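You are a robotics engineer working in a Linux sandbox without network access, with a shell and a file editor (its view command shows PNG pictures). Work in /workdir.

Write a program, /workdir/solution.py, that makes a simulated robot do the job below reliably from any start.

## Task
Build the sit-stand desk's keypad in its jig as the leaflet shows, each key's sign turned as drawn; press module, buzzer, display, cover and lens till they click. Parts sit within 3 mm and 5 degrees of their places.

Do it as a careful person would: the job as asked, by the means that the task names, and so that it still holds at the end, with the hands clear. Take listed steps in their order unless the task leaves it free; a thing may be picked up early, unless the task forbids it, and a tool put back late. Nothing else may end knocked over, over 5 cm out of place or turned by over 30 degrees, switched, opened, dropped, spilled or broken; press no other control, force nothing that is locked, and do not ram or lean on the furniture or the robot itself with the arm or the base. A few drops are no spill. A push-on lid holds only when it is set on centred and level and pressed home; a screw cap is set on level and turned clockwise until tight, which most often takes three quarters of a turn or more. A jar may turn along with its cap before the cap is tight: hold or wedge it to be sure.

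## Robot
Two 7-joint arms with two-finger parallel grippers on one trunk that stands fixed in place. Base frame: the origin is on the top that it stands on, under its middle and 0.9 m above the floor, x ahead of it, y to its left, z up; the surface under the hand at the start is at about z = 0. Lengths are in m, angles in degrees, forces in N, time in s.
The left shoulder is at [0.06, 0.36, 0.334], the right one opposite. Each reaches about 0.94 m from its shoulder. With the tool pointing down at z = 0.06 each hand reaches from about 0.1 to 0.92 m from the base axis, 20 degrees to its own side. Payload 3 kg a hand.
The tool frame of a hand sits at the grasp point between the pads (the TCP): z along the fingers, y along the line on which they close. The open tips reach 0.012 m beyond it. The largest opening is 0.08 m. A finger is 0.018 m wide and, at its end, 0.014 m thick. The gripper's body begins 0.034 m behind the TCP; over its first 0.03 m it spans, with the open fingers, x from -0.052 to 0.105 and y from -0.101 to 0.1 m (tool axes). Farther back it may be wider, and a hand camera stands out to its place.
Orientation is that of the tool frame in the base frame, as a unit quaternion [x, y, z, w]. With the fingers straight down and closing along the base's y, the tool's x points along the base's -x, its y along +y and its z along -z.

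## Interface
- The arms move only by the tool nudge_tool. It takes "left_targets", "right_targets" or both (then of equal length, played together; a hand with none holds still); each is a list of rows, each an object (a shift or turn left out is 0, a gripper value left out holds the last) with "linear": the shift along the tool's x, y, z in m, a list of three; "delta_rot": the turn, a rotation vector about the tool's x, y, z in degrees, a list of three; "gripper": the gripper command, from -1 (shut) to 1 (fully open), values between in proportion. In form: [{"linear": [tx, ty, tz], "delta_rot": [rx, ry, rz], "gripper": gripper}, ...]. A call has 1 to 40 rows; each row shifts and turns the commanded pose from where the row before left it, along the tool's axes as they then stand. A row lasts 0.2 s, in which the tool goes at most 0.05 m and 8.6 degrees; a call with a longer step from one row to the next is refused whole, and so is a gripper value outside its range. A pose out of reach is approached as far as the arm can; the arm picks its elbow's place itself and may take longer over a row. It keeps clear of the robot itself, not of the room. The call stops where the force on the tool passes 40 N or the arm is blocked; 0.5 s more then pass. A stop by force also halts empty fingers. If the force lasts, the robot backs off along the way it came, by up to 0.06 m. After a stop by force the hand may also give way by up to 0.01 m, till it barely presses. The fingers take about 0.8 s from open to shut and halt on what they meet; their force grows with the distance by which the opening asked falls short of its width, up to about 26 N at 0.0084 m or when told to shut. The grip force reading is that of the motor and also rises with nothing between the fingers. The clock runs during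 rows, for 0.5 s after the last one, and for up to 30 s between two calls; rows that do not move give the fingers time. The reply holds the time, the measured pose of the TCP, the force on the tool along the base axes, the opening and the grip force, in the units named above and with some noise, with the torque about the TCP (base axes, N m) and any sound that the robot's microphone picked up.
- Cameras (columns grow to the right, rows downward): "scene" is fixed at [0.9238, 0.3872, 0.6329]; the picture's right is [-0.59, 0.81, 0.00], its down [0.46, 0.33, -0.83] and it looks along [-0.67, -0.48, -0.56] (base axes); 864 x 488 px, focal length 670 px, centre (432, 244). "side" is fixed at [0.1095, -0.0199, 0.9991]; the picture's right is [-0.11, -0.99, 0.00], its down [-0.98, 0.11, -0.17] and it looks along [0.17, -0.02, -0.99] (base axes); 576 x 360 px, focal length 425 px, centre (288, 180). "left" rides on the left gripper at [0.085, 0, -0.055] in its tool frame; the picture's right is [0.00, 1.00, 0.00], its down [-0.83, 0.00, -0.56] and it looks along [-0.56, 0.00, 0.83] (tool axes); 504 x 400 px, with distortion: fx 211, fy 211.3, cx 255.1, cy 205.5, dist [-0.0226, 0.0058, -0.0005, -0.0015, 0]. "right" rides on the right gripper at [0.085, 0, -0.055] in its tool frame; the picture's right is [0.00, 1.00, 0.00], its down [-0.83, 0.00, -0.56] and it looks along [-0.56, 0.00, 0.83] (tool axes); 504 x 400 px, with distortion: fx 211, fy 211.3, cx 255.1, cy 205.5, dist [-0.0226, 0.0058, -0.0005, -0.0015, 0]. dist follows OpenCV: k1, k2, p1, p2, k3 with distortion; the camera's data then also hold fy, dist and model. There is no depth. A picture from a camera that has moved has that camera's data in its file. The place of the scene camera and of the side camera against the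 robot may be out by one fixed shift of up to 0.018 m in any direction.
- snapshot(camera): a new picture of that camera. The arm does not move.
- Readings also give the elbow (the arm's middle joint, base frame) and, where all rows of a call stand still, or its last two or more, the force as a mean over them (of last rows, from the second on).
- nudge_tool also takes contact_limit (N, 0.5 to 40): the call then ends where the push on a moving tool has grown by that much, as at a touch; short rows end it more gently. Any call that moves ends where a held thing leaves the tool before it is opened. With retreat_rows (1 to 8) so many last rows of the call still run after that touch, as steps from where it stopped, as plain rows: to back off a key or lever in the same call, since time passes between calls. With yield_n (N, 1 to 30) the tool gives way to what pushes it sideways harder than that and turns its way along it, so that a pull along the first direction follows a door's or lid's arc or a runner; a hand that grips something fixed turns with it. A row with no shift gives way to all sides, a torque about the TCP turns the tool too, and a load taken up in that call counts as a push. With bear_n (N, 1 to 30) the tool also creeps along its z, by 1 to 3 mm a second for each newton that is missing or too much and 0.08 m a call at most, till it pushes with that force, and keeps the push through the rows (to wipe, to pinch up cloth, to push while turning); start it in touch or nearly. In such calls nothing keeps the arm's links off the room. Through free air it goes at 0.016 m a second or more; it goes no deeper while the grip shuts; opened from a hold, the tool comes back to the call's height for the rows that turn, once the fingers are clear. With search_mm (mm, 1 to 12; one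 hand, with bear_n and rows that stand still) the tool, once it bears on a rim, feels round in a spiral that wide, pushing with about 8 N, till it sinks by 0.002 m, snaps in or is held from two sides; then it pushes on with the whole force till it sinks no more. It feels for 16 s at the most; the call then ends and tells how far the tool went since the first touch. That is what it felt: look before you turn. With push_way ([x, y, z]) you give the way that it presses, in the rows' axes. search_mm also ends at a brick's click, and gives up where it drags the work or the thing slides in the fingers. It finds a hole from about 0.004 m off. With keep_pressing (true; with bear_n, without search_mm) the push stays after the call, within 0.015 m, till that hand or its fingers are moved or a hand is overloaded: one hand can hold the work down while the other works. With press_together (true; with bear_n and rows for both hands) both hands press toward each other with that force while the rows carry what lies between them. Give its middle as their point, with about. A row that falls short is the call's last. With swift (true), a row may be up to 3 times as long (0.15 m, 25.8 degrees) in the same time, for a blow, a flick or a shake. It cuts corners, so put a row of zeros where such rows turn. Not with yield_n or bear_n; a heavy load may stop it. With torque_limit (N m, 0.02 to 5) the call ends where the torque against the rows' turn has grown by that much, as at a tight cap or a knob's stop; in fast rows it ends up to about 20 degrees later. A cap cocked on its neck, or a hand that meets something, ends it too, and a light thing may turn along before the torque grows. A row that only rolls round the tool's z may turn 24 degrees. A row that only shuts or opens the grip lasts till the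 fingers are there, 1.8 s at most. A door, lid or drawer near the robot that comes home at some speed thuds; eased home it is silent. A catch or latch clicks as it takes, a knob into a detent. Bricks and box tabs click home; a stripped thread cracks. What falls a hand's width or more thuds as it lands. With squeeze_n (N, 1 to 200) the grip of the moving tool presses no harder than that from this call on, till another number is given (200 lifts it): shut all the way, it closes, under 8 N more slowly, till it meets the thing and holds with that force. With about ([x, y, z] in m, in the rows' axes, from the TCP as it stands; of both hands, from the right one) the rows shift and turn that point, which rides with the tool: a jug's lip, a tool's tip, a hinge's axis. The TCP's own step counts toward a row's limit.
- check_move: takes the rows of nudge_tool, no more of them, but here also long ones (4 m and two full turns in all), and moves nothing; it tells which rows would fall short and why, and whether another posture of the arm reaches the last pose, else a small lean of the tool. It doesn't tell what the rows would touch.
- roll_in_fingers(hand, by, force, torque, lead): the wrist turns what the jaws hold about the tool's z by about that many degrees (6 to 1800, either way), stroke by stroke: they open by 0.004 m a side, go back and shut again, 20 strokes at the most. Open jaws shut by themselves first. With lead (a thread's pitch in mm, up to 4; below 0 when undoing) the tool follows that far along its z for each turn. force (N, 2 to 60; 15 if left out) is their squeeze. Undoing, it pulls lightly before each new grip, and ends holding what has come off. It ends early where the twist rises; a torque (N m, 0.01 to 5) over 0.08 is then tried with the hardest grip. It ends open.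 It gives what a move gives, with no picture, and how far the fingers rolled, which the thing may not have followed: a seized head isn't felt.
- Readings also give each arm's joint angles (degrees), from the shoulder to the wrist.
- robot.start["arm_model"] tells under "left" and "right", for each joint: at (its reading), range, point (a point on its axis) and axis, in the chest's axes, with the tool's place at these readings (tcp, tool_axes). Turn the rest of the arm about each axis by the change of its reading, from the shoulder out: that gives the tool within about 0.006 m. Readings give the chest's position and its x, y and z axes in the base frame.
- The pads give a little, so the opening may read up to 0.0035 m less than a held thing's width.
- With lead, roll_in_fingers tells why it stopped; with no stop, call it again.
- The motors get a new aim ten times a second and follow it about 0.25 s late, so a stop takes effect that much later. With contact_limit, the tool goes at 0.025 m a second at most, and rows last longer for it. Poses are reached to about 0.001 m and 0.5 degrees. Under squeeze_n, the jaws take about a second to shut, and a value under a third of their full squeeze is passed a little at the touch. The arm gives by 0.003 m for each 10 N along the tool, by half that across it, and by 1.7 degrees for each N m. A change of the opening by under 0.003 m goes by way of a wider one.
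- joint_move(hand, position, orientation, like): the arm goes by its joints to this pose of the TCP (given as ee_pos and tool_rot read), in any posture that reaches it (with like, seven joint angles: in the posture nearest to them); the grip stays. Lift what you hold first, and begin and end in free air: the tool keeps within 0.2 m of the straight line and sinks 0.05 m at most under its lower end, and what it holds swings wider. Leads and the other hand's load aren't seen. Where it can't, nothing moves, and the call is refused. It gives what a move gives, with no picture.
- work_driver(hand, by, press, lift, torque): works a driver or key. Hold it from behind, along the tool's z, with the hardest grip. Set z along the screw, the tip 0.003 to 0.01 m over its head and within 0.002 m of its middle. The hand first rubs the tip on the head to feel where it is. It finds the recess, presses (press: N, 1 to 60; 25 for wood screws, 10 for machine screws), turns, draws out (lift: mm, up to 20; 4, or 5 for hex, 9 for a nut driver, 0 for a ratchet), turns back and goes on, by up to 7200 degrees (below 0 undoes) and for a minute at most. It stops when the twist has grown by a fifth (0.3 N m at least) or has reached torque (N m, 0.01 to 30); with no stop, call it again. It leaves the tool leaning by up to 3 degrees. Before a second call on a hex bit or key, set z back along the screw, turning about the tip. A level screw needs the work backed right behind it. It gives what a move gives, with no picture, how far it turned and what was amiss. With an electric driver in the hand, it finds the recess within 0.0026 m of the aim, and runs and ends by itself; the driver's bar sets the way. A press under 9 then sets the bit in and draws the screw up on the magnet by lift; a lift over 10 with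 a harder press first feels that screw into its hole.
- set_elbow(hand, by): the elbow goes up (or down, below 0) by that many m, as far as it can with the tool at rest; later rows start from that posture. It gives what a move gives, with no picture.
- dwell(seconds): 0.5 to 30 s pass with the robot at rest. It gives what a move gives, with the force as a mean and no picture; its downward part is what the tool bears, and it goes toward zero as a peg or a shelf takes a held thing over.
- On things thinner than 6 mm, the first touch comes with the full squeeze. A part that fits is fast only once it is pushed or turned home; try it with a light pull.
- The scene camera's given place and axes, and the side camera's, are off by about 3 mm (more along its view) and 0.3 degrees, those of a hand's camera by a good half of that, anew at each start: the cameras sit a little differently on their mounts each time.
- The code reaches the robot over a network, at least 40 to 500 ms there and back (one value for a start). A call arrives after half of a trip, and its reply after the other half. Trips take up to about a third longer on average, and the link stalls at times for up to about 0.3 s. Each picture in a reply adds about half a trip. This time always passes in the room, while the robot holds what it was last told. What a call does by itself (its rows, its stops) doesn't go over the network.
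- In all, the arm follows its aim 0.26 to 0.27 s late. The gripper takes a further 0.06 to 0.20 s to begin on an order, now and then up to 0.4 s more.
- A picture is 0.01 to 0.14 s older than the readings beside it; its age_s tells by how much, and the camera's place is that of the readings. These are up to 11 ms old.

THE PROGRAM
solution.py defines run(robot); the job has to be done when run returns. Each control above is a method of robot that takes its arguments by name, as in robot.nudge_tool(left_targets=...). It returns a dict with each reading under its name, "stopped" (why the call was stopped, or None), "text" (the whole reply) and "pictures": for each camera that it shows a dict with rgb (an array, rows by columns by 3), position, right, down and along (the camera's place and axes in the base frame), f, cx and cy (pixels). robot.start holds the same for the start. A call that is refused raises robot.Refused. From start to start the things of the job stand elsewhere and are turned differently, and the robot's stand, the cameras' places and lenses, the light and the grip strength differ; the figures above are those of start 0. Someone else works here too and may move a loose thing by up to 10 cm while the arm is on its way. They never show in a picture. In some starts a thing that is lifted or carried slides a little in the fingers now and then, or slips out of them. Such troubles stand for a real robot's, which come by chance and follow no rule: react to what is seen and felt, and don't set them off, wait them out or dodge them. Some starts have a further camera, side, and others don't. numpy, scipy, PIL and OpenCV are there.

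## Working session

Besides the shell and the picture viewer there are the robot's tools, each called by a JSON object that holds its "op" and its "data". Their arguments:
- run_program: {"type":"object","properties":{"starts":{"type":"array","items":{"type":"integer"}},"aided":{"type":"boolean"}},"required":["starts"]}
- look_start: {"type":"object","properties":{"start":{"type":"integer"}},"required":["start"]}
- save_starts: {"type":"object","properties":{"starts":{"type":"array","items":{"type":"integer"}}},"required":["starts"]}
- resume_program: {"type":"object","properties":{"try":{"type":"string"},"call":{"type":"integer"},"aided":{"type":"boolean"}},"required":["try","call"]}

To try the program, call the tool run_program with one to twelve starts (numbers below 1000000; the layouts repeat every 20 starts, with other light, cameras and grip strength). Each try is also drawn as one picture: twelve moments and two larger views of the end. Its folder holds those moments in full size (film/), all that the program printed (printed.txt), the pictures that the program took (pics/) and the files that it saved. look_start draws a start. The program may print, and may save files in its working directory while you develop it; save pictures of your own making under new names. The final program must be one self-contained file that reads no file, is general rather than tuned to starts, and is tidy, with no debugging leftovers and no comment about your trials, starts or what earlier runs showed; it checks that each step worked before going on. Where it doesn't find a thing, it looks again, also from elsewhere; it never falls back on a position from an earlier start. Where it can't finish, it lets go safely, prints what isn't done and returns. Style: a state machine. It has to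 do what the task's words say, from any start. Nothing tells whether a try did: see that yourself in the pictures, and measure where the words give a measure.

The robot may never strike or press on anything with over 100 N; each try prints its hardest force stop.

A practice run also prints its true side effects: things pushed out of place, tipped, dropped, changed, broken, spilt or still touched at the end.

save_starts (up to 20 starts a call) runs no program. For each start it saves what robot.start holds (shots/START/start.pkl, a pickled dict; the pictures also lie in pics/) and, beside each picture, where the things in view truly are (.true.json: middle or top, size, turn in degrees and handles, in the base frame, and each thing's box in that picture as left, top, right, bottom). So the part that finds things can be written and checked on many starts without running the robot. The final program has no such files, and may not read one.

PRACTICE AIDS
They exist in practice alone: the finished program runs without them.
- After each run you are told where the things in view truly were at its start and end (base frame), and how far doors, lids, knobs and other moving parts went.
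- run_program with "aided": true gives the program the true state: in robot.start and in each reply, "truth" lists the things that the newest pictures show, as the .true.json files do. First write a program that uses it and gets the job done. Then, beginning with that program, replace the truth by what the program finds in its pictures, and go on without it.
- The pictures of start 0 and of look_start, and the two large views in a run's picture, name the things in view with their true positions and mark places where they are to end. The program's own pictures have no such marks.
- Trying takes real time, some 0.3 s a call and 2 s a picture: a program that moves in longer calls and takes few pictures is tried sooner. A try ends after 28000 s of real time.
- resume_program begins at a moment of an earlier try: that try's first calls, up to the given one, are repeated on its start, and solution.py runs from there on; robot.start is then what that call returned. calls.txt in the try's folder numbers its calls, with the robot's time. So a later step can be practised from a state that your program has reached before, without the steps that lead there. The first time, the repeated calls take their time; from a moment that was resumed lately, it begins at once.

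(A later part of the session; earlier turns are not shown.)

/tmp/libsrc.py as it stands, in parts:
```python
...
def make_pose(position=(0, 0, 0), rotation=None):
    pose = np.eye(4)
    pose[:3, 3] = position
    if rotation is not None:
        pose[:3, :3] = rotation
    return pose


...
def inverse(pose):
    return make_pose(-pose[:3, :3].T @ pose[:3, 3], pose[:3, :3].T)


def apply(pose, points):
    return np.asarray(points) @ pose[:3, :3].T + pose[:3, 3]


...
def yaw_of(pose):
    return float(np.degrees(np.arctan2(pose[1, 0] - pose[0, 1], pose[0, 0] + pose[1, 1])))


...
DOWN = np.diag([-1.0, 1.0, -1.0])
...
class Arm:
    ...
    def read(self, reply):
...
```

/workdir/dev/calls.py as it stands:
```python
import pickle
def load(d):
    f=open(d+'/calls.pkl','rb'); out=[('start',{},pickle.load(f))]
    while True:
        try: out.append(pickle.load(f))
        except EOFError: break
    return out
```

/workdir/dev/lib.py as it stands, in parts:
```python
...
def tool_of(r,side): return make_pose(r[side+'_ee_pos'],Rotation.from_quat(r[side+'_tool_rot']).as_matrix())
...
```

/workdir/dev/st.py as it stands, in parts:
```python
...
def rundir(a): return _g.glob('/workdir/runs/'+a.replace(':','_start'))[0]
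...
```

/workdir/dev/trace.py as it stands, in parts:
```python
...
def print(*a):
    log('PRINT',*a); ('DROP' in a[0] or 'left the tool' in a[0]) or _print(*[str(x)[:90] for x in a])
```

```bash
cd /workdir; cat > dev/rel.py <<'EOF'
# board relative to the tool: python3 dev/rel.py run:start a b name
exec(open('/workdir/dev/st.py').read())
c=load(rundir(sys.argv[1]))
for i in range(int(sys.argv[2]),int(sys.argv[3])+1):
    n,kw,r=c[i]
    if n!='nudge_tool': continue
    side='left' if 'left_targets' in kw else 'right'; T=tool_of(r,side)
    t=[t for t in r.get('truth') or [] if sys.argv[4] in t['name']]
    s=' '.join('%s yaw%.0f tilt%d z%s'%(np.round(apply(inverse(T),t['centre'])*1e3,1),t['yaw'],t['tilt'],np.round(np.array(t['foot_top_z'])*1e3)) for t in t[:1])
    print(i,len(kw[side+'_targets']),'t%.1f'%r['clock'],np.round(T[:3,3]*1e3,1),'%.0f'%yaw_of(T@make_pose(rotation=DOWN)),'o%.1f'%(r[side+'_opening']*1e3),'F',np.round(r[side+'_force'],1),s,(r.get('stopped') or '')[28:55])
EOF
python3 dev/rel.py 041:114 308 322 circuit; python3 dev/rel.py 041:102 203 216 circuit;  python3 dev/rel.py 041:105 165 182 circuit; python3 dev/rel.py 041:111 372 384 circuit
```

```text
308 1 t388.7 [319.9  91.1  41.9] 95 o32.0 F [ 0.1  0.1 -1. ] [-11.9  -0.2  20.9] yaw-84 tilt0 z[19. 24.] 
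309 1 t389.5 [320.1  91.   42. ] 95 o32.0 F [-0.2 -0.4 -0.7] [-12.   0.  21.] yaw-84 tilt0 z[19. 24.] 
310 4 t390.9 [320.5  91.9  33.6] 95 o32.0 F [ 0.  -0.1 -1.3] [-11.2   0.5  12.6] yaw-84 tilt0 z[19. 24.] 
311 1 t391.7 [320.4  91.9  33.3] 95 o32.0 F [0.4 0.4 0.5] [-11.1   0.4  12.3] yaw-84 tilt0 z[19. 24.] 
312 1 t392.5 [319.6  90.7  34.6] 96 o32.0 F [ 0.8  0.  -0.3] [-12.3  -0.6  13.6] yaw-84 tilt0 z[19. 24.] 
313 1 t393.3 [319.5  90.9  33.3] 96 o32.0 F [ 0.6 -0.1  0.2] [-12.1  -0.7  12.3] yaw-84 tilt0 z[19. 24.] 
314 4 t394.5 [319.6  91.   33.2] 96 o32.0 F [-0.8  0.4  1.4] [-12.   -0.6  12.2] yaw-84 tilt0 z[19. 24.] ): the force on the tool ch
315 1 t396.1 [319.1  91.7  33.3] 96 o20.4 F [-0.9 -0.7 -0.2] [-12.4  -0.1  12.2] yaw-85 tilt0 z[19. 24.] 
316 2 t397.2 [319.2  91.7  33.3] 96 o19.9 F [-1.2 -0.2  0.4] [-12.4  -0.   12.2] yaw-85 tilt0 z[19. 24.] 
317 3 t398.4 [319.8  91.7  44.3] 96 o19.1 F [-1.  -0.8 -1.2] [-12.1  -3.4  15.2] yaw-99 tilt9 z[11. 47.] 
320 6 t399.7 [328.   99.5  80.2] 95 o0.0 F [-1.   0.  -0.3] [-2.   6.2 59.2] yaw-98 tilt0 z[19. 24.] ): the held thing left the 
321 3 t400.9 [327.8  99.2  79.8] 95 o0.0 F [-0.3  0.3  0.8] [-2.3  5.8 58.8] yaw-98 tilt0 z[19. 24.] 
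322 3 t402.5 [327.8  99.2  79.8] 95 o27.0 F [-0.1 -0.5  0.2] [-2.3  5.8 58.8] yaw-98 tilt0 z[19. 24.] 
204 1 t300.1 [268.2 184.4  65.8] 82 o32.2 F [-0.5  0.4 -0.1] [21.9 -0.4 47.1] yaw-97 tilt11 z[ 8. 30.] 
205 7 t302.3 [273.8 184.3  38.8] 82 o32.2 F [ 0.6  0.4 -0.2] [21.6 -0.2 19.5] yaw-97 tilt11 z[ 8. 30.] 
206 1 t303.3 [273.9 184.2  39. ] 82 o32.2 F [-0.3 -0.2  0.2] [21.5 -0.  19.7] yaw-97 tilt11 z[ 8. 30.] 
207 1 t304.3 [273.8 184.3  40. ] 82 o32.2 F [-0.5  0.1  0.2] [21.7  0.  20.7] yaw-97 tilt11 z[ 8. 30.] 
208 4 t305.9 [275.7 185.   31.7] 82 o32.2 F [0.3 0.3 1.6] [22.3  0.2 12.1] yaw-97 tilt11 z[ 8. 30.] 
209 4 t307.2 [275.6 185.3  31.2] 82 o32.2 F [-0.2 -0.3  0.2] [22.6 -0.  11.7] yaw-97 tilt11 z[ 8. 29.] ): the force on the tool ch
210 1 t309.2 [275.5 185.   31.3] 82 o20.2 F [-0.2 -0.1  0.2] [23.4 -0.3 11.6] yaw-97 tilt11 z[ 8. 30.] 
211 2 t310.4 [275.5 185.   31.3] 82 o19.9 F [0.1 0.3 0.2] [23.4 -0.3 11.6] yaw-97 tilt11 z[ 8. 29.] 
212 3 t311.8 [275.8 184.1  43.4] 82 o19.9 F [-0.3 -0.6 -0.6] [23.6  0.6 14.6] yaw-96 tilt13 z[ 8. 48.] 
215 7 t314.4 [356.8 238.   82.8] 88 o0.2 F [ 1.5 -0.4 -0.4] [31.  27.1 60.8] yaw-86 tilt0 z[19. 24.] ): the held thing left the 
216 3 t315.9 [355.  238.7  82.8] 88 o0.2 F [-0.1  0.6 -0.8] [31.6 25.3 60.8] yaw-86 tilt0 z[19. 24.] 
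167 6 t200.1 [331.4 101.8  68.3] 91 o32.2 F [ 0.1 -0.8  0.5] [-11.1  -1.5  47.3] yaw-90 tilt0 z[19. 24.] 
170 1 t208.1 [331.7 101.8  69.2] 91 o32.2 F [ 0.7 -0.4  0.2] [-11.1  -1.4  48.2] yaw-90 tilt0 z[19. 24.] 
171 7 t210.1 [332.4 102.1  41.7] 91 o32.2 F [ 0.5  0.7 -0.6] [-10.9  -0.7  20.7] yaw-90 tilt0 z[19. 24.] 
172 1 t210.9 [332.2 100.9  41.5] 91 o32.2 F [0.3 0.3 0.1] [-12.1  -0.9  20.5] yaw-90 tilt0 z[19. 24.] 
173 1 t211.6 [332.2 101.   41.5] 91 o32.2 F [-0.9 -0.1 -0.2] [-12.   -0.9  20.5] yaw-90 tilt0 z[19. 24.] 
174 4 t213.0 [332.4 100.7  33.9] 91 o32.2 F [-0.5 -0.7 -0.3] [-12.3  -0.7  12.9] yaw-90 tilt0 z[19. 24.] 
175 4 t214.1 [332.  100.6  33.4] 91 o32.2 F [-0.8 -0.5  0. ] [-12.4  -1.1  12.4] yaw-90 tilt0 z[19. 24.] ): the force on the tool ch
176 1 t215.9 [332.1 100.6  33.4] 91 o20.5 F [-0.4  0.6  0.8] [-12.4  -0.   12.4] yaw-88 tilt0 z[19. 24.] 
177 2 t216.8 [332.1 100.6  33.4] 91 o19.9 F [0.3 0.1 0.1] [-12.4  -0.   12.4] yaw-88 tilt0 z[19. 24.] 
178 3 t218.0 [333.6  99.7  44.9] 91 o19.8 F [ 0.2 -0.2 -1.5] [-12.3   2.5  11.9] yaw-77 tilt1 z[29. 37.] 
181 6 t220.2 [429.3 172.   42.4] 90 o19.7 F [ 0.2  0.  -0.4] [-12.    2.2  12.4] yaw-77 tilt1 z[26. 35.] 
182 4 t221.6 [429.5 173.6  35.2] 90 o19.7 F [-0.3  0.3  0.2] [-11.4   2.4  12.2] yaw-77 tilt1 z[18. 27.] 
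372 6 t526.6 [300.7 -30.2  67.8] -100 o32.6 F [ 0.3 -0.2 -0.2] [11.3  0.4 47.2] yaw-100 tilt4 z[15. 27.] 
375 1 t529.3 [300.4 -30.3  66.4] -100 o32.6 F [ 0.7 -0.3  0.6] [11.4  0.8 45.8] yaw-100 tilt4 z[15. 27.] 
376 7 t531.5 [301.3 -29.9  40.7] -100 o32.6 F [ 0.7 -0.1  0.7] [11.4  2.1 20.1] yaw-100 tilt4 z[15. 27.] 
377 1 t532.6 [303.4 -30.8  41. ] -100 o32.6 F [-0.2 -0.2  0.1] [11.9 -0.2 20.3] yaw-100 tilt4 z[15. 27.] 
378 1 t533.7 [303.5 -31.8  40.7] -100 o32.6 F [ 0.2 -0.2 -0.2] [12.8 -0.4 20. ] yaw-100 tilt4 z[15. 27.] 
379 4 t535.8 [303.8 -32.5  32.7] -100 o32.6 F [-1.7 -0.2  1. ] [13.6 -0.2 12. ] yaw-100 tilt4 z[15. 27.] : the force on the tool cha
380 4 t537.1 [303.8 -32.5  32.7] -100 o32.6 F [ 0.   0.3 -0.1] [13.6 -0.2 12. ] yaw-101 tilt5 z[15. 27.] : the force on the tool cha
381 1 t540.3 [303.8 -32.5  32.8] -100 o20.6 F [ 0.   0.5 -0.1] [13.6 -0.2 12.1] yaw-101 tilt4 z[15. 27.] 
382 2 t541.5 [303.8 -32.6  32.8] -100 o19.9 F [-1.  0.  0.] [13.7 -0.2 12.1] yaw-101 tilt5 z[15. 27.] 
383 3 t543.0 [303.5 -31.8  39.8] -100 o0.0 F [ 0.4  0.5 -0.3] [28.7 -8.3 18.7] yaw23 tilt2 z[15. 27.] : the held thing left the t
384 3 t544.5 [303.5 -31.7  39.8] -100 o0.0 F [-0.3 -0.2  0.5] [28.6 -8.3 18.7] yaw23 tilt2 z[15. 27.] 
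```

```bash
cd /workdir && wc -l src/*.py && ls && ls dev && cp -r src src_041
```

```text
   134 src/a_geometry.py
   247 src/b_shapes.py
   222 src/c_vision.py
   229 src/d_search.py
   297 src/e_bench.py
   231 src/f_arm.py
   330 src/g_plan.py
   582 src/h_job.py
  2272 total
__pycache__
dev
pics
runs
shots
solution.py
src
src_017
src_018
src_020
src_023
src_024
src_028
src_037
src_038
src_039
src_040
start0
v
P1.pkl
P2.pkl
__pycache__
build.sh
cal4.pkl
calls.py
cams.py
cl.py
common.py
data.py
e1.py
e2.py
e3.py
e4.py
e5.py
e6.py
ed.py
explib.py
fit0.py
fitko.py
fitko2.py
geo.py
ih.py
inject.py
j1.py
k1.py
lg.sh
lib.py
look.py
m1.py
m2.py
m3.py
m4.py
m5.py
m6.py
mk.sh
mki.sh
mont.py
norm.py
p1.py
p2.py
p3.py
pic.py
q1.py
q2.py
q3.py
q4.py
q5.py
r1.py
r2.py
r3.py
recorder.py
rel.py
replay.py
s1.py
s2.py
s3.py
s4.py
s5.py
srch.py
st.py
summ.py
surv.py
sv.py
t1.py
t10.py
t11.py
t2.py
t3.py
t4.py
t5.py
t6.py
t7.py
t8.py
t9.py
tr.py
trace.py
x19.py
x21.py
x22.py
x_keep.py
x_lens.py
x_map.py
x_map2.py
x_park.py
x_pull.py
x_stop.py
zz.py
```

```bash
cd /workdir && cat src/a_geometry.py src/b_shapes.py
```

```text
import itertools
import re
from collections import Counter
from dataclasses import dataclass, field
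from enum import Enum, auto
from functools import cache, cached_property

import cv2
import numpy as np
from scipy.optimize import differential_evolution
from scipy.spatial.transform import Rotation

MM = 0.001
X, Y, Z = np.eye(3)


# ---------------------------------------------------------------- geometry

def unit(v):
    return v / (np.linalg.norm(v, axis=-1, keepdims=True) + 1e-12)


def turn(axis, degrees=1.0):
    """Rotation matrix about an axis; with one argument, from a rotation vector in degrees."""
    return Rotation.from_rotvec(np.asarray(axis, float) * degrees, degrees=True).as_matrix()


def turn_of(rotation):
    return Rotation.from_matrix(rotation).as_rotvec(degrees=True)


def wrap(degrees, period=360.0):
    return (degrees + period / 2) % period - period / 2


def angle_between(a, b):
    return float(np.degrees(np.arccos(np.clip(unit(a) @ unit(b), -1, 1))))


def swing(a, b):
    """Rotation vector (degrees) of the shortest turn from direction a to direction b."""
    return unit(np.cross(a, b)) * angle_between(a, b)


def make_pose(position=(0, 0, 0), rotation=None):
    pose = np.eye(4)
    pose[:3, 3] = position
    if rotation is not None:
        pose[:3, :3] = rotation
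    return pose


def flat_pose(position, yaw):
    return make_pose(position, turn(Z, yaw))


def inverse(pose):
    return make_pose(-pose[:3, :3].T @ pose[:3, 3], pose[:3, :3].T)


def apply(pose, points):
    return np.asarray(points) @ pose[:3, :3].T + pose[:3, 3]


def shifted(pose, shift):
    return make_pose(pose[:3, 3] + shift, pose[:3, :3])


def yaw_of(pose):
    return float(np.degrees(np.arctan2(pose[1, 0] - pose[0, 1], pose[0, 0] + pose[1, 1])))


def tilt_of(pose):
    return angle_between(pose[:3, 2], Z)


def gap_between(a, b):
    """Distance and angle between two poses."""
    return (float(np.linalg.norm(a[:3, 3] - b[:3, 3])),
            float(np.linalg.norm(turn_of(a[:3, :3].T @ b[:3, :3]))))


@dataclass
class Block:
    """A solid box, or a cylinder along its z."""
    pose: np.ndarray
    half: np.ndarray
    round: bool = False

    @staticmethod
    def of(x, y, z, round=False):
        """From three (low, high) ranges in mm."""
        ranges = np.sort(np.array([x, y, z], float)) * MM
        return Block(make_pose(ranges.mean(1)), np.ptp(ranges, axis=1) / 2, round)

    def at(self, pose, grow=0.0):
        return Block(pose @ self.pose, self.half + grow, self.round)

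    @cached_property
    def bounds(self):
        reach = np.abs(self.pose[:3, :3]) @ self.half
        return self.pose[:3, 3] - reach, self.pose[:3, 3] + reach

    def distance(self, points):
        """Distance from the surface, below zero inside."""
        local = np.abs(apply(inverse(self.pose), points))
        beyond = local - self.half
        if self.round:
            beyond = np.c_[np.hypot(local[:, 0], local[:, 1]) - self.half[0], beyond[:, 2]]
        return np.linalg.norm(np.maximum(beyond, 0), axis=1) + np.minimum(beyond.max(1), 0)

    def hides(self, points, eye):
        """Which of the points the block hides from the eye."""
        to_local = inverse(self.pose)
        start = apply(to_local, points)
        way = apply(to_local, eye) - start + 1e-12
        a, b = (-self.half - start) / way, (self.half - start) / way
        enter, leave = np.minimum(a, b).max(1), np.maximum(a, b).min(1)
        if self.round:
            length = (way[:, :2] ** 2).sum(1)
            nearest = -(start[:, :2] * way[:, :2]).sum(1) / length
            miss = ((start[:, :2] + nearest[:, None] * way[:, :2]) ** 2).sum(1)
            chord = np.sqrt(np.maximum(self.half[0] ** 2 - miss, 0) / length)
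            enter, leave = np.maximum(enter, nearest - chord), np.minimum(leave, nearest + chord)
        return np.maximum(enter, 0) < np.minimum(leave, 1)

    def skin(self, spacing):
        """Points spread over the surface."""
        ticks = [np.linspace(-1, 1, 2 * int(np.ceil(h / spacing)) + 1) for h in self.half]
        grid = np.stack(np.meshgrid(*ticks), -1).reshape(-1, 3)
        grid = grid[(np.abs(grid) > 1 - 1e-9).any(1)]
        if self.round:
            grid[:, :2] = unit(grid[:, :2]) * np.abs(grid[:, :2]).max(1, keepdims=True)
        return apply(self.pose, grid * self.half)


# ---------------------------------------------------------------- the parts and the leaflet's steps

class Shape:
    """A rigid thing as a camera sees it: points along its edges, and the solids that hide them.

    Measures are given in mm. An edge point shows when either of its two normals faces the camera.
    """

    def __init__(self, spacing):
        self.spacing = spacing
        self.edges = np.zeros((0, 4, 3))
        self.blocks = []

    def add(self, points, tangents, first, second):
        rows = np.stack(np.broadcast_arrays(np.asarray(points) * MM, tangents, first, second), 1)
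        self.edges = np.concatenate([self.edges, rows])
        return self

    def line(self, a, b, first=Z, second=Z):
        a, b = np.array(a, float), np.array(b, float)
        count = max(1, int(np.linalg.norm(b - a) / self.spacing))
        along = (np.arange(count)[:, None] + 1) / (count + 1)
        return self.add(a + (b - a) * along, unit(b - a), first, second)

    def polygon(self, corners, z):
        for a, b in zip(corners, corners[1:] + corners[:1]):
            self.line((*a, z), (*b, z))
        return self

    def rect(self, x, y, length, width, z, face=Z, wall=0):
        """A level rectangle. It shows with its face, or with its wall (1 outer, -1 inner)."""
        centre, half = np.array([x, y, z], float), np.array([length, width, 0]) / 2
        for out, along in ((X, Y), (Y, X), (-X, Y), (-Y, X)):
            middle = centre + out * half
            self.line(middle - along * half, middle + along * half, face, wall * out)
        return self

    def circle(self, x, y, radius, z, face=Z, wall=0):
        angles = np.linspace(0, 2 * np.pi, max(10, int(6.3 * radius / self.spacing)), endpoint=False)
        out = np.c_[np.cos(angles), np.sin(angles), 0 * angles]
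        return self.add([x, y, z] + radius * out, np.cross(Z, out), face, wall * out)

    def solid(self, length, width, low, high, round=False, at=(0, 0)):
        self.blocks.append(Block.of((at[0] - length / 2, at[0] + length / 2),
                                    (at[1] - width / 2, at[1] + width / 2), (low, high), round))
        return self

    def box(self, length, width, low, high, foot=True):
        self.rect(0, 0, length, width, high, Z, 1).solid(length, width, low, high)
        if foot:
            self.rect(0, 0, length, width, low, -Z, 1)
        if high - low > 3:
            for i, j in itertools.product((-1, 1), repeat=2):
                corner = (i * length / 2, j * width / 2)
                self.line((*corner, low), (*corner, high), i * X, j * Y)
        return self

    def drum(self, radius, low, high, foot=True):
        self.circle(0, 0, radius, high, Z, 1).solid(2 * radius, 2 * radius, low, high, round=True)
        return self.circle(0, 0, radius, low, -Z, 1) if foot else self

    @cached_property
    def skin(self):
        return np.concatenate([block.skin(max(2 * MM, block.half.max() / 8)) for block in self.blocks])

    @cached_property
    def centre(self):
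        return (self.skin.min(0) + self.skin.max(0)) / 2

    @cached_property
    def size(self):
        return np.ptp(self.skin, axis=0)

    def blocks_at(self, pose, grow=0.0):
        return [block.at(pose, grow) for block in self.blocks]

    def turned(self, pose, rotation):
        """The pose after a turn about the shape's centre, given in the shape's own axes."""
        return pose @ make_pose(self.centre - rotation @ self.centre, rotation)

    def resting(self, place, rotation, level):
        """The pose in which the shape rests on a level, with its centre over a place."""
        position = np.r_[place[:2], 0] - rotation @ self.centre
        position[2] = level - (self.skin @ rotation[2]).min()
        return make_pose(position, rotation)

    def seen_from(self, eye):
        """The edge points that show from an eye in the shape's own frame, and their tangents."""
        to_eye = unit(eye - self.edges[:, 0])
        facing = np.einsum('nij,nj->ni', self.edges[:, 2:], to_eye).max(1) > 0.15
        points, tangents = self.edges[facing, 0], self.edges[facing, 1]
        for block in self.blocks:
            way, radius = eye - block.pose[:3, 3], block.half[0]
            if block.round and block.half[2] > 2 * MM and np.hypot(*way[:2]) > 0.4 * np.linalg.norm(way):
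                angles = np.arctan2(way[1], way[0]) + np.array([-1, 1]) * np.arccos(radius / np.hypot(*way[:2]))
                sides = [[radius * np.cos(a), radius * np.sin(a), z * block.half[2]]
                         for a in angles for z in np.linspace(-0.7, 0.7, 5)]
                points = np.r_[points, apply(block.pose, sides)]
                tangents = np.r_[tangents, np.tile(Z, (len(sides), 1))]
        shown = np.ones(len(points), bool)
        for block in self.blocks:
            shown &= ~block.at(np.eye(4), -0.3 * MM).hides(points, eye)
        return points[shown], tangents[shown]


# Places on the keypad in mm: x runs from the display's end to the keys' end, y to the rear.
KEYS_X = (-22, 12, 46, 80)
PINS = ((-5, 18.5), (63, -18.5))
DISPLAY_AT, MODULE_AT, BUZZER_AT, FRAME_AT = (-68, 10.4), (-89, -14.4), (-57, -14.4), (29, 0)
NEITHER = np.zeros(3)


def jig_shape():
    """The wooden jig with the keypad's shell in it; its origin is level with the wood's top."""
    shape = Shape(5).solid(227.2, 75.2, -7, 0).rect(0, 0, 211.2, 59.2, 0)
    shape.rect(0, 0, 227.2, 75.2, 0, NEITHER, -1).rect(0, 0, 227.2, 75.2, 0, NEITHER, 1)
    for pin in PINS:
        shape.solid(4, 4, 0, 8, round=True, at=pin)
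    return shape


def board_shape():
    shape = Shape(2.5).solid(202, 50, 0, 1.6).rect(0, 0, 201.6, 49.8, 1.6, NEITHER, -1)
    for x in KEYS_X:
        shape.circle(x, 0, 10.56, 3.7, NEITHER, -1).circle(x, 0, 8.44, 3.7, NEITHER, 1).circle(x, 0, 6.1, 1.9)
    shape.circle(*BUZZER_AT, 8.0, 3.7, NEITHER, -1).circle(*BUZZER_AT, 6.3, 3.7, NEITHER, 1)
    for x, y in PINS:
        shape.circle(x, y, 2.6, 1.6)
    return shape


def frame_shape():
    shape = Shape(3).box(134.8, 46, 0, 10.5)
    for z, face in ((10.5, Z), (0, -Z)):
        for x in KEYS_X:
            shape.rect(x - FRAME_AT[0], 0, 26.75, 26.75, z, face)
        for x, y in PINS:
            shape.circle(x - FRAME_AT[0], y, 2.5, z, face)
    return shape


def cover_shape():
    shape = Shape(3).box(209.7, 58, 0, 13.7).rect(*DISPLAY_AT, 43.8, 22.2, 13.7)
    for x in KEYS_X:
        shape.rect(x, 0, 23.7, 23.7, 13.7)
    return shape


def key_shape(sign, head=None):
    shape = Shape(1.6).box(21.6, 21.6, 4.1, 15.6, foot=False).box(26.1, 26.1, 0, 4.1)
    shape.rect(0, 0, 18, 18, 0, -Z).polygon(sign, 15.6)
    return shape.circle(*head, 15.6) if head else shape


@dataclass(eq=False)
class Kind:
    """A kind of part. The fingers hold it by the first solid of its shape."""
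    name: str
    shape: Shape
    colour: tuple           # logarithms of red / green, blue / green and brightness, against the table
    tips: float = 0         # mm from the part's bottom up to the fingertips
    period: int = 360       # degrees after which it is the same again; 0 if it is round

    @property
    def body(self):
        return self.shape.blocks[0]

    @cached_property
    def sides(self):
        """Points over the faces that the pads may touch."""
        return self.body.skin(max(0.8 * MM, self.body.half.max() / 25))

    @property
    def small(self):
        return self.shape.size[0] < 0.06


GREY = (-0.09, 0.14)
MAT_COLOUR = (-0.31, 0.38, -0.5)
JIG = Kind('jig', jig_shape(), (*GREY, -0.95))
BOARD = Kind('circuit board', board_shape(), (-0.65, -0.38, -0.75), tips=-1)
MODULE = Kind('radio module', Shape(1.2).box(17.8, 11.8, 0, 8.4).rect(0, 0, 11.9, 9, 9.5).solid(12, 9, 8, 9.5),
              (-0.5, 0.7, -0.6), tips=3.5, period=180)
BUZZER = Kind('buzzer', Shape(1.0).drum(5.7, 0, 9.4).circle(0, 0, 1.2, 9.4), (-0.03, 0.04, -1.3),
              tips=3.5, period=0)
DISPLAY = Kind('display', Shape(2).box(45.8, 23.9, 0, 10).rect(0, 0, 43.5, 21.6, 10), (-0.04, 0.02, -1.0),
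               tips=3.5, period=180)
DOME = Kind('key dome', Shape(1.0).drum(7.9, 0, 7.2).drum(5.4, 7.2, 9.6, foot=False), (0.31, -0.28, -0.1),
            tips=3, period=0)
FRAME = Kind('key frame', frame_shape(), (-0.03, 0.03, 0.15), tips=3.5, period=180)
ARROW = Kind('arrow key', key_shape([(0, 6.6), (7.2, -5.6), (-7.2, -5.6)]), (*GREY, -0.55), tips=8)
SIT = Kind('sit key', key_shape([(-3.6, 2.7), (-0.9, 2.7), (-0.9, -1.7), (4.6, -1.9), (4.8, -8.7), (2.1, -8.7),
                                 (2.1, -4.5), (-3.4, -4.3)], (-2, 6, 2.6)), (-0.6, 0.72, -0.7), tips=8)
STAND = Kind('stand key', key_shape([(-2.9, 3.9), (2.9, 3.9), (2.8, -9.3), (-2.8, -9.3)], (0, 6.9, 2.55)),
             (-0.88, -0.47, -0.8), tips=8)
COVER = Kind('cover', cover_shape(), (*GREY, -0.85), tips=5)
LENS = Kind('lens', Shape(2).box(49.4, 26.6, 2.9, 4.9).solid(43, 21, 0, 2.9), (0.74, -0.04, -1.3),
            tips=1.8, period=180)


@dataclass(eq=False)
class Step:
    """One part's place on the keypad, in mm from the middle of the board's underside."""
    kind: Kind
    at: tuple
    seat: float             # height of the part's bottom when it is home
    entry: float            # how far above that it first meets its guides
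    guide: Kind             # the part that it is lined up with
    yaw: float = 0
    clicks: bool = False
    floor: float = 0        # height, over the seat, of what lies under the fingertips
    play: float = 2         # how far it may sit off its place as the guide gives it

    @property
    def pose(self):
        return flat_pose(np.array([*self.at, self.seat]) * MM, self.yaw)


STEPS = [
    Step(BOARD, (0, 0), 0, 12, JIG, floor=1.3, play=3),
    Step(MODULE, MODULE_AT, 1.6, 3, BOARD, clicks=True),
    Step(BUZZER, BUZZER_AT, 1.6, 3, BOARD, clicks=True),
    Step(DISPLAY, DISPLAY_AT, 1.6, 3, BOARD, clicks=True),
    *[Step(DOME, (x, 0), 1.6, 3, BOARD) for x in KEYS_X],
    Step(FRAME, FRAME_AT, 1.6, 11, BOARD),
    Step(ARROW, (KEYS_X[0], 0), 7.1, 5, FRAME),
    Step(ARROW, (KEYS_X[1], 0), 7.1, 5, FRAME, yaw=180),
    Step(SIT, (KEYS_X[2], 0), 7.1, 5, FRAME),
    Step(STAND, (KEYS_X[3], 0), 7.1, 5, FRAME),
    Step(COVER, (0, 0), 1.6, 10, FRAME, clicks=True),
    Step(LENS, DISPLAY_AT, 12.4, 3, COVER, clicks=True, floor=2.9),
]

# Heights as the arms read them.
TABLE_TOP, MAT_TOP, JIG_TOP, BOARD_SEAT = 0.5 * MM, 9.0 * MM, 16.0 * MM, 15.2 * MM

# The board and the lens are laid out on two risers each.
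RISER = 8 * MM
RISERS = {kind: [Block.of((x - 4, x + 4), (-half, half), (-8, 0)) for x in (-apart, apart)]
          for kind, apart, half in ((BOARD, 57, 30), (LENS, 13, 17))}

# By what a long part can be lifted when its sides are out of reach: a bar between two key holes, or a dome's ring.
# Each handle has its place along the part, the yaw of the fingers, the height of their tips, and its width (mm).
HANDLES = {COVER: [(-5, 90, 5, 10.3)], FRAME: [(0, 90, 3.5, 7.25)],
           BOARD: [(KEYS_X[0], 0, 2, 21.1)] + [(x, yaw, 2, 21.1) for x in KEYS_X[1:3] for yaw in (0, -48, 48)]}
```

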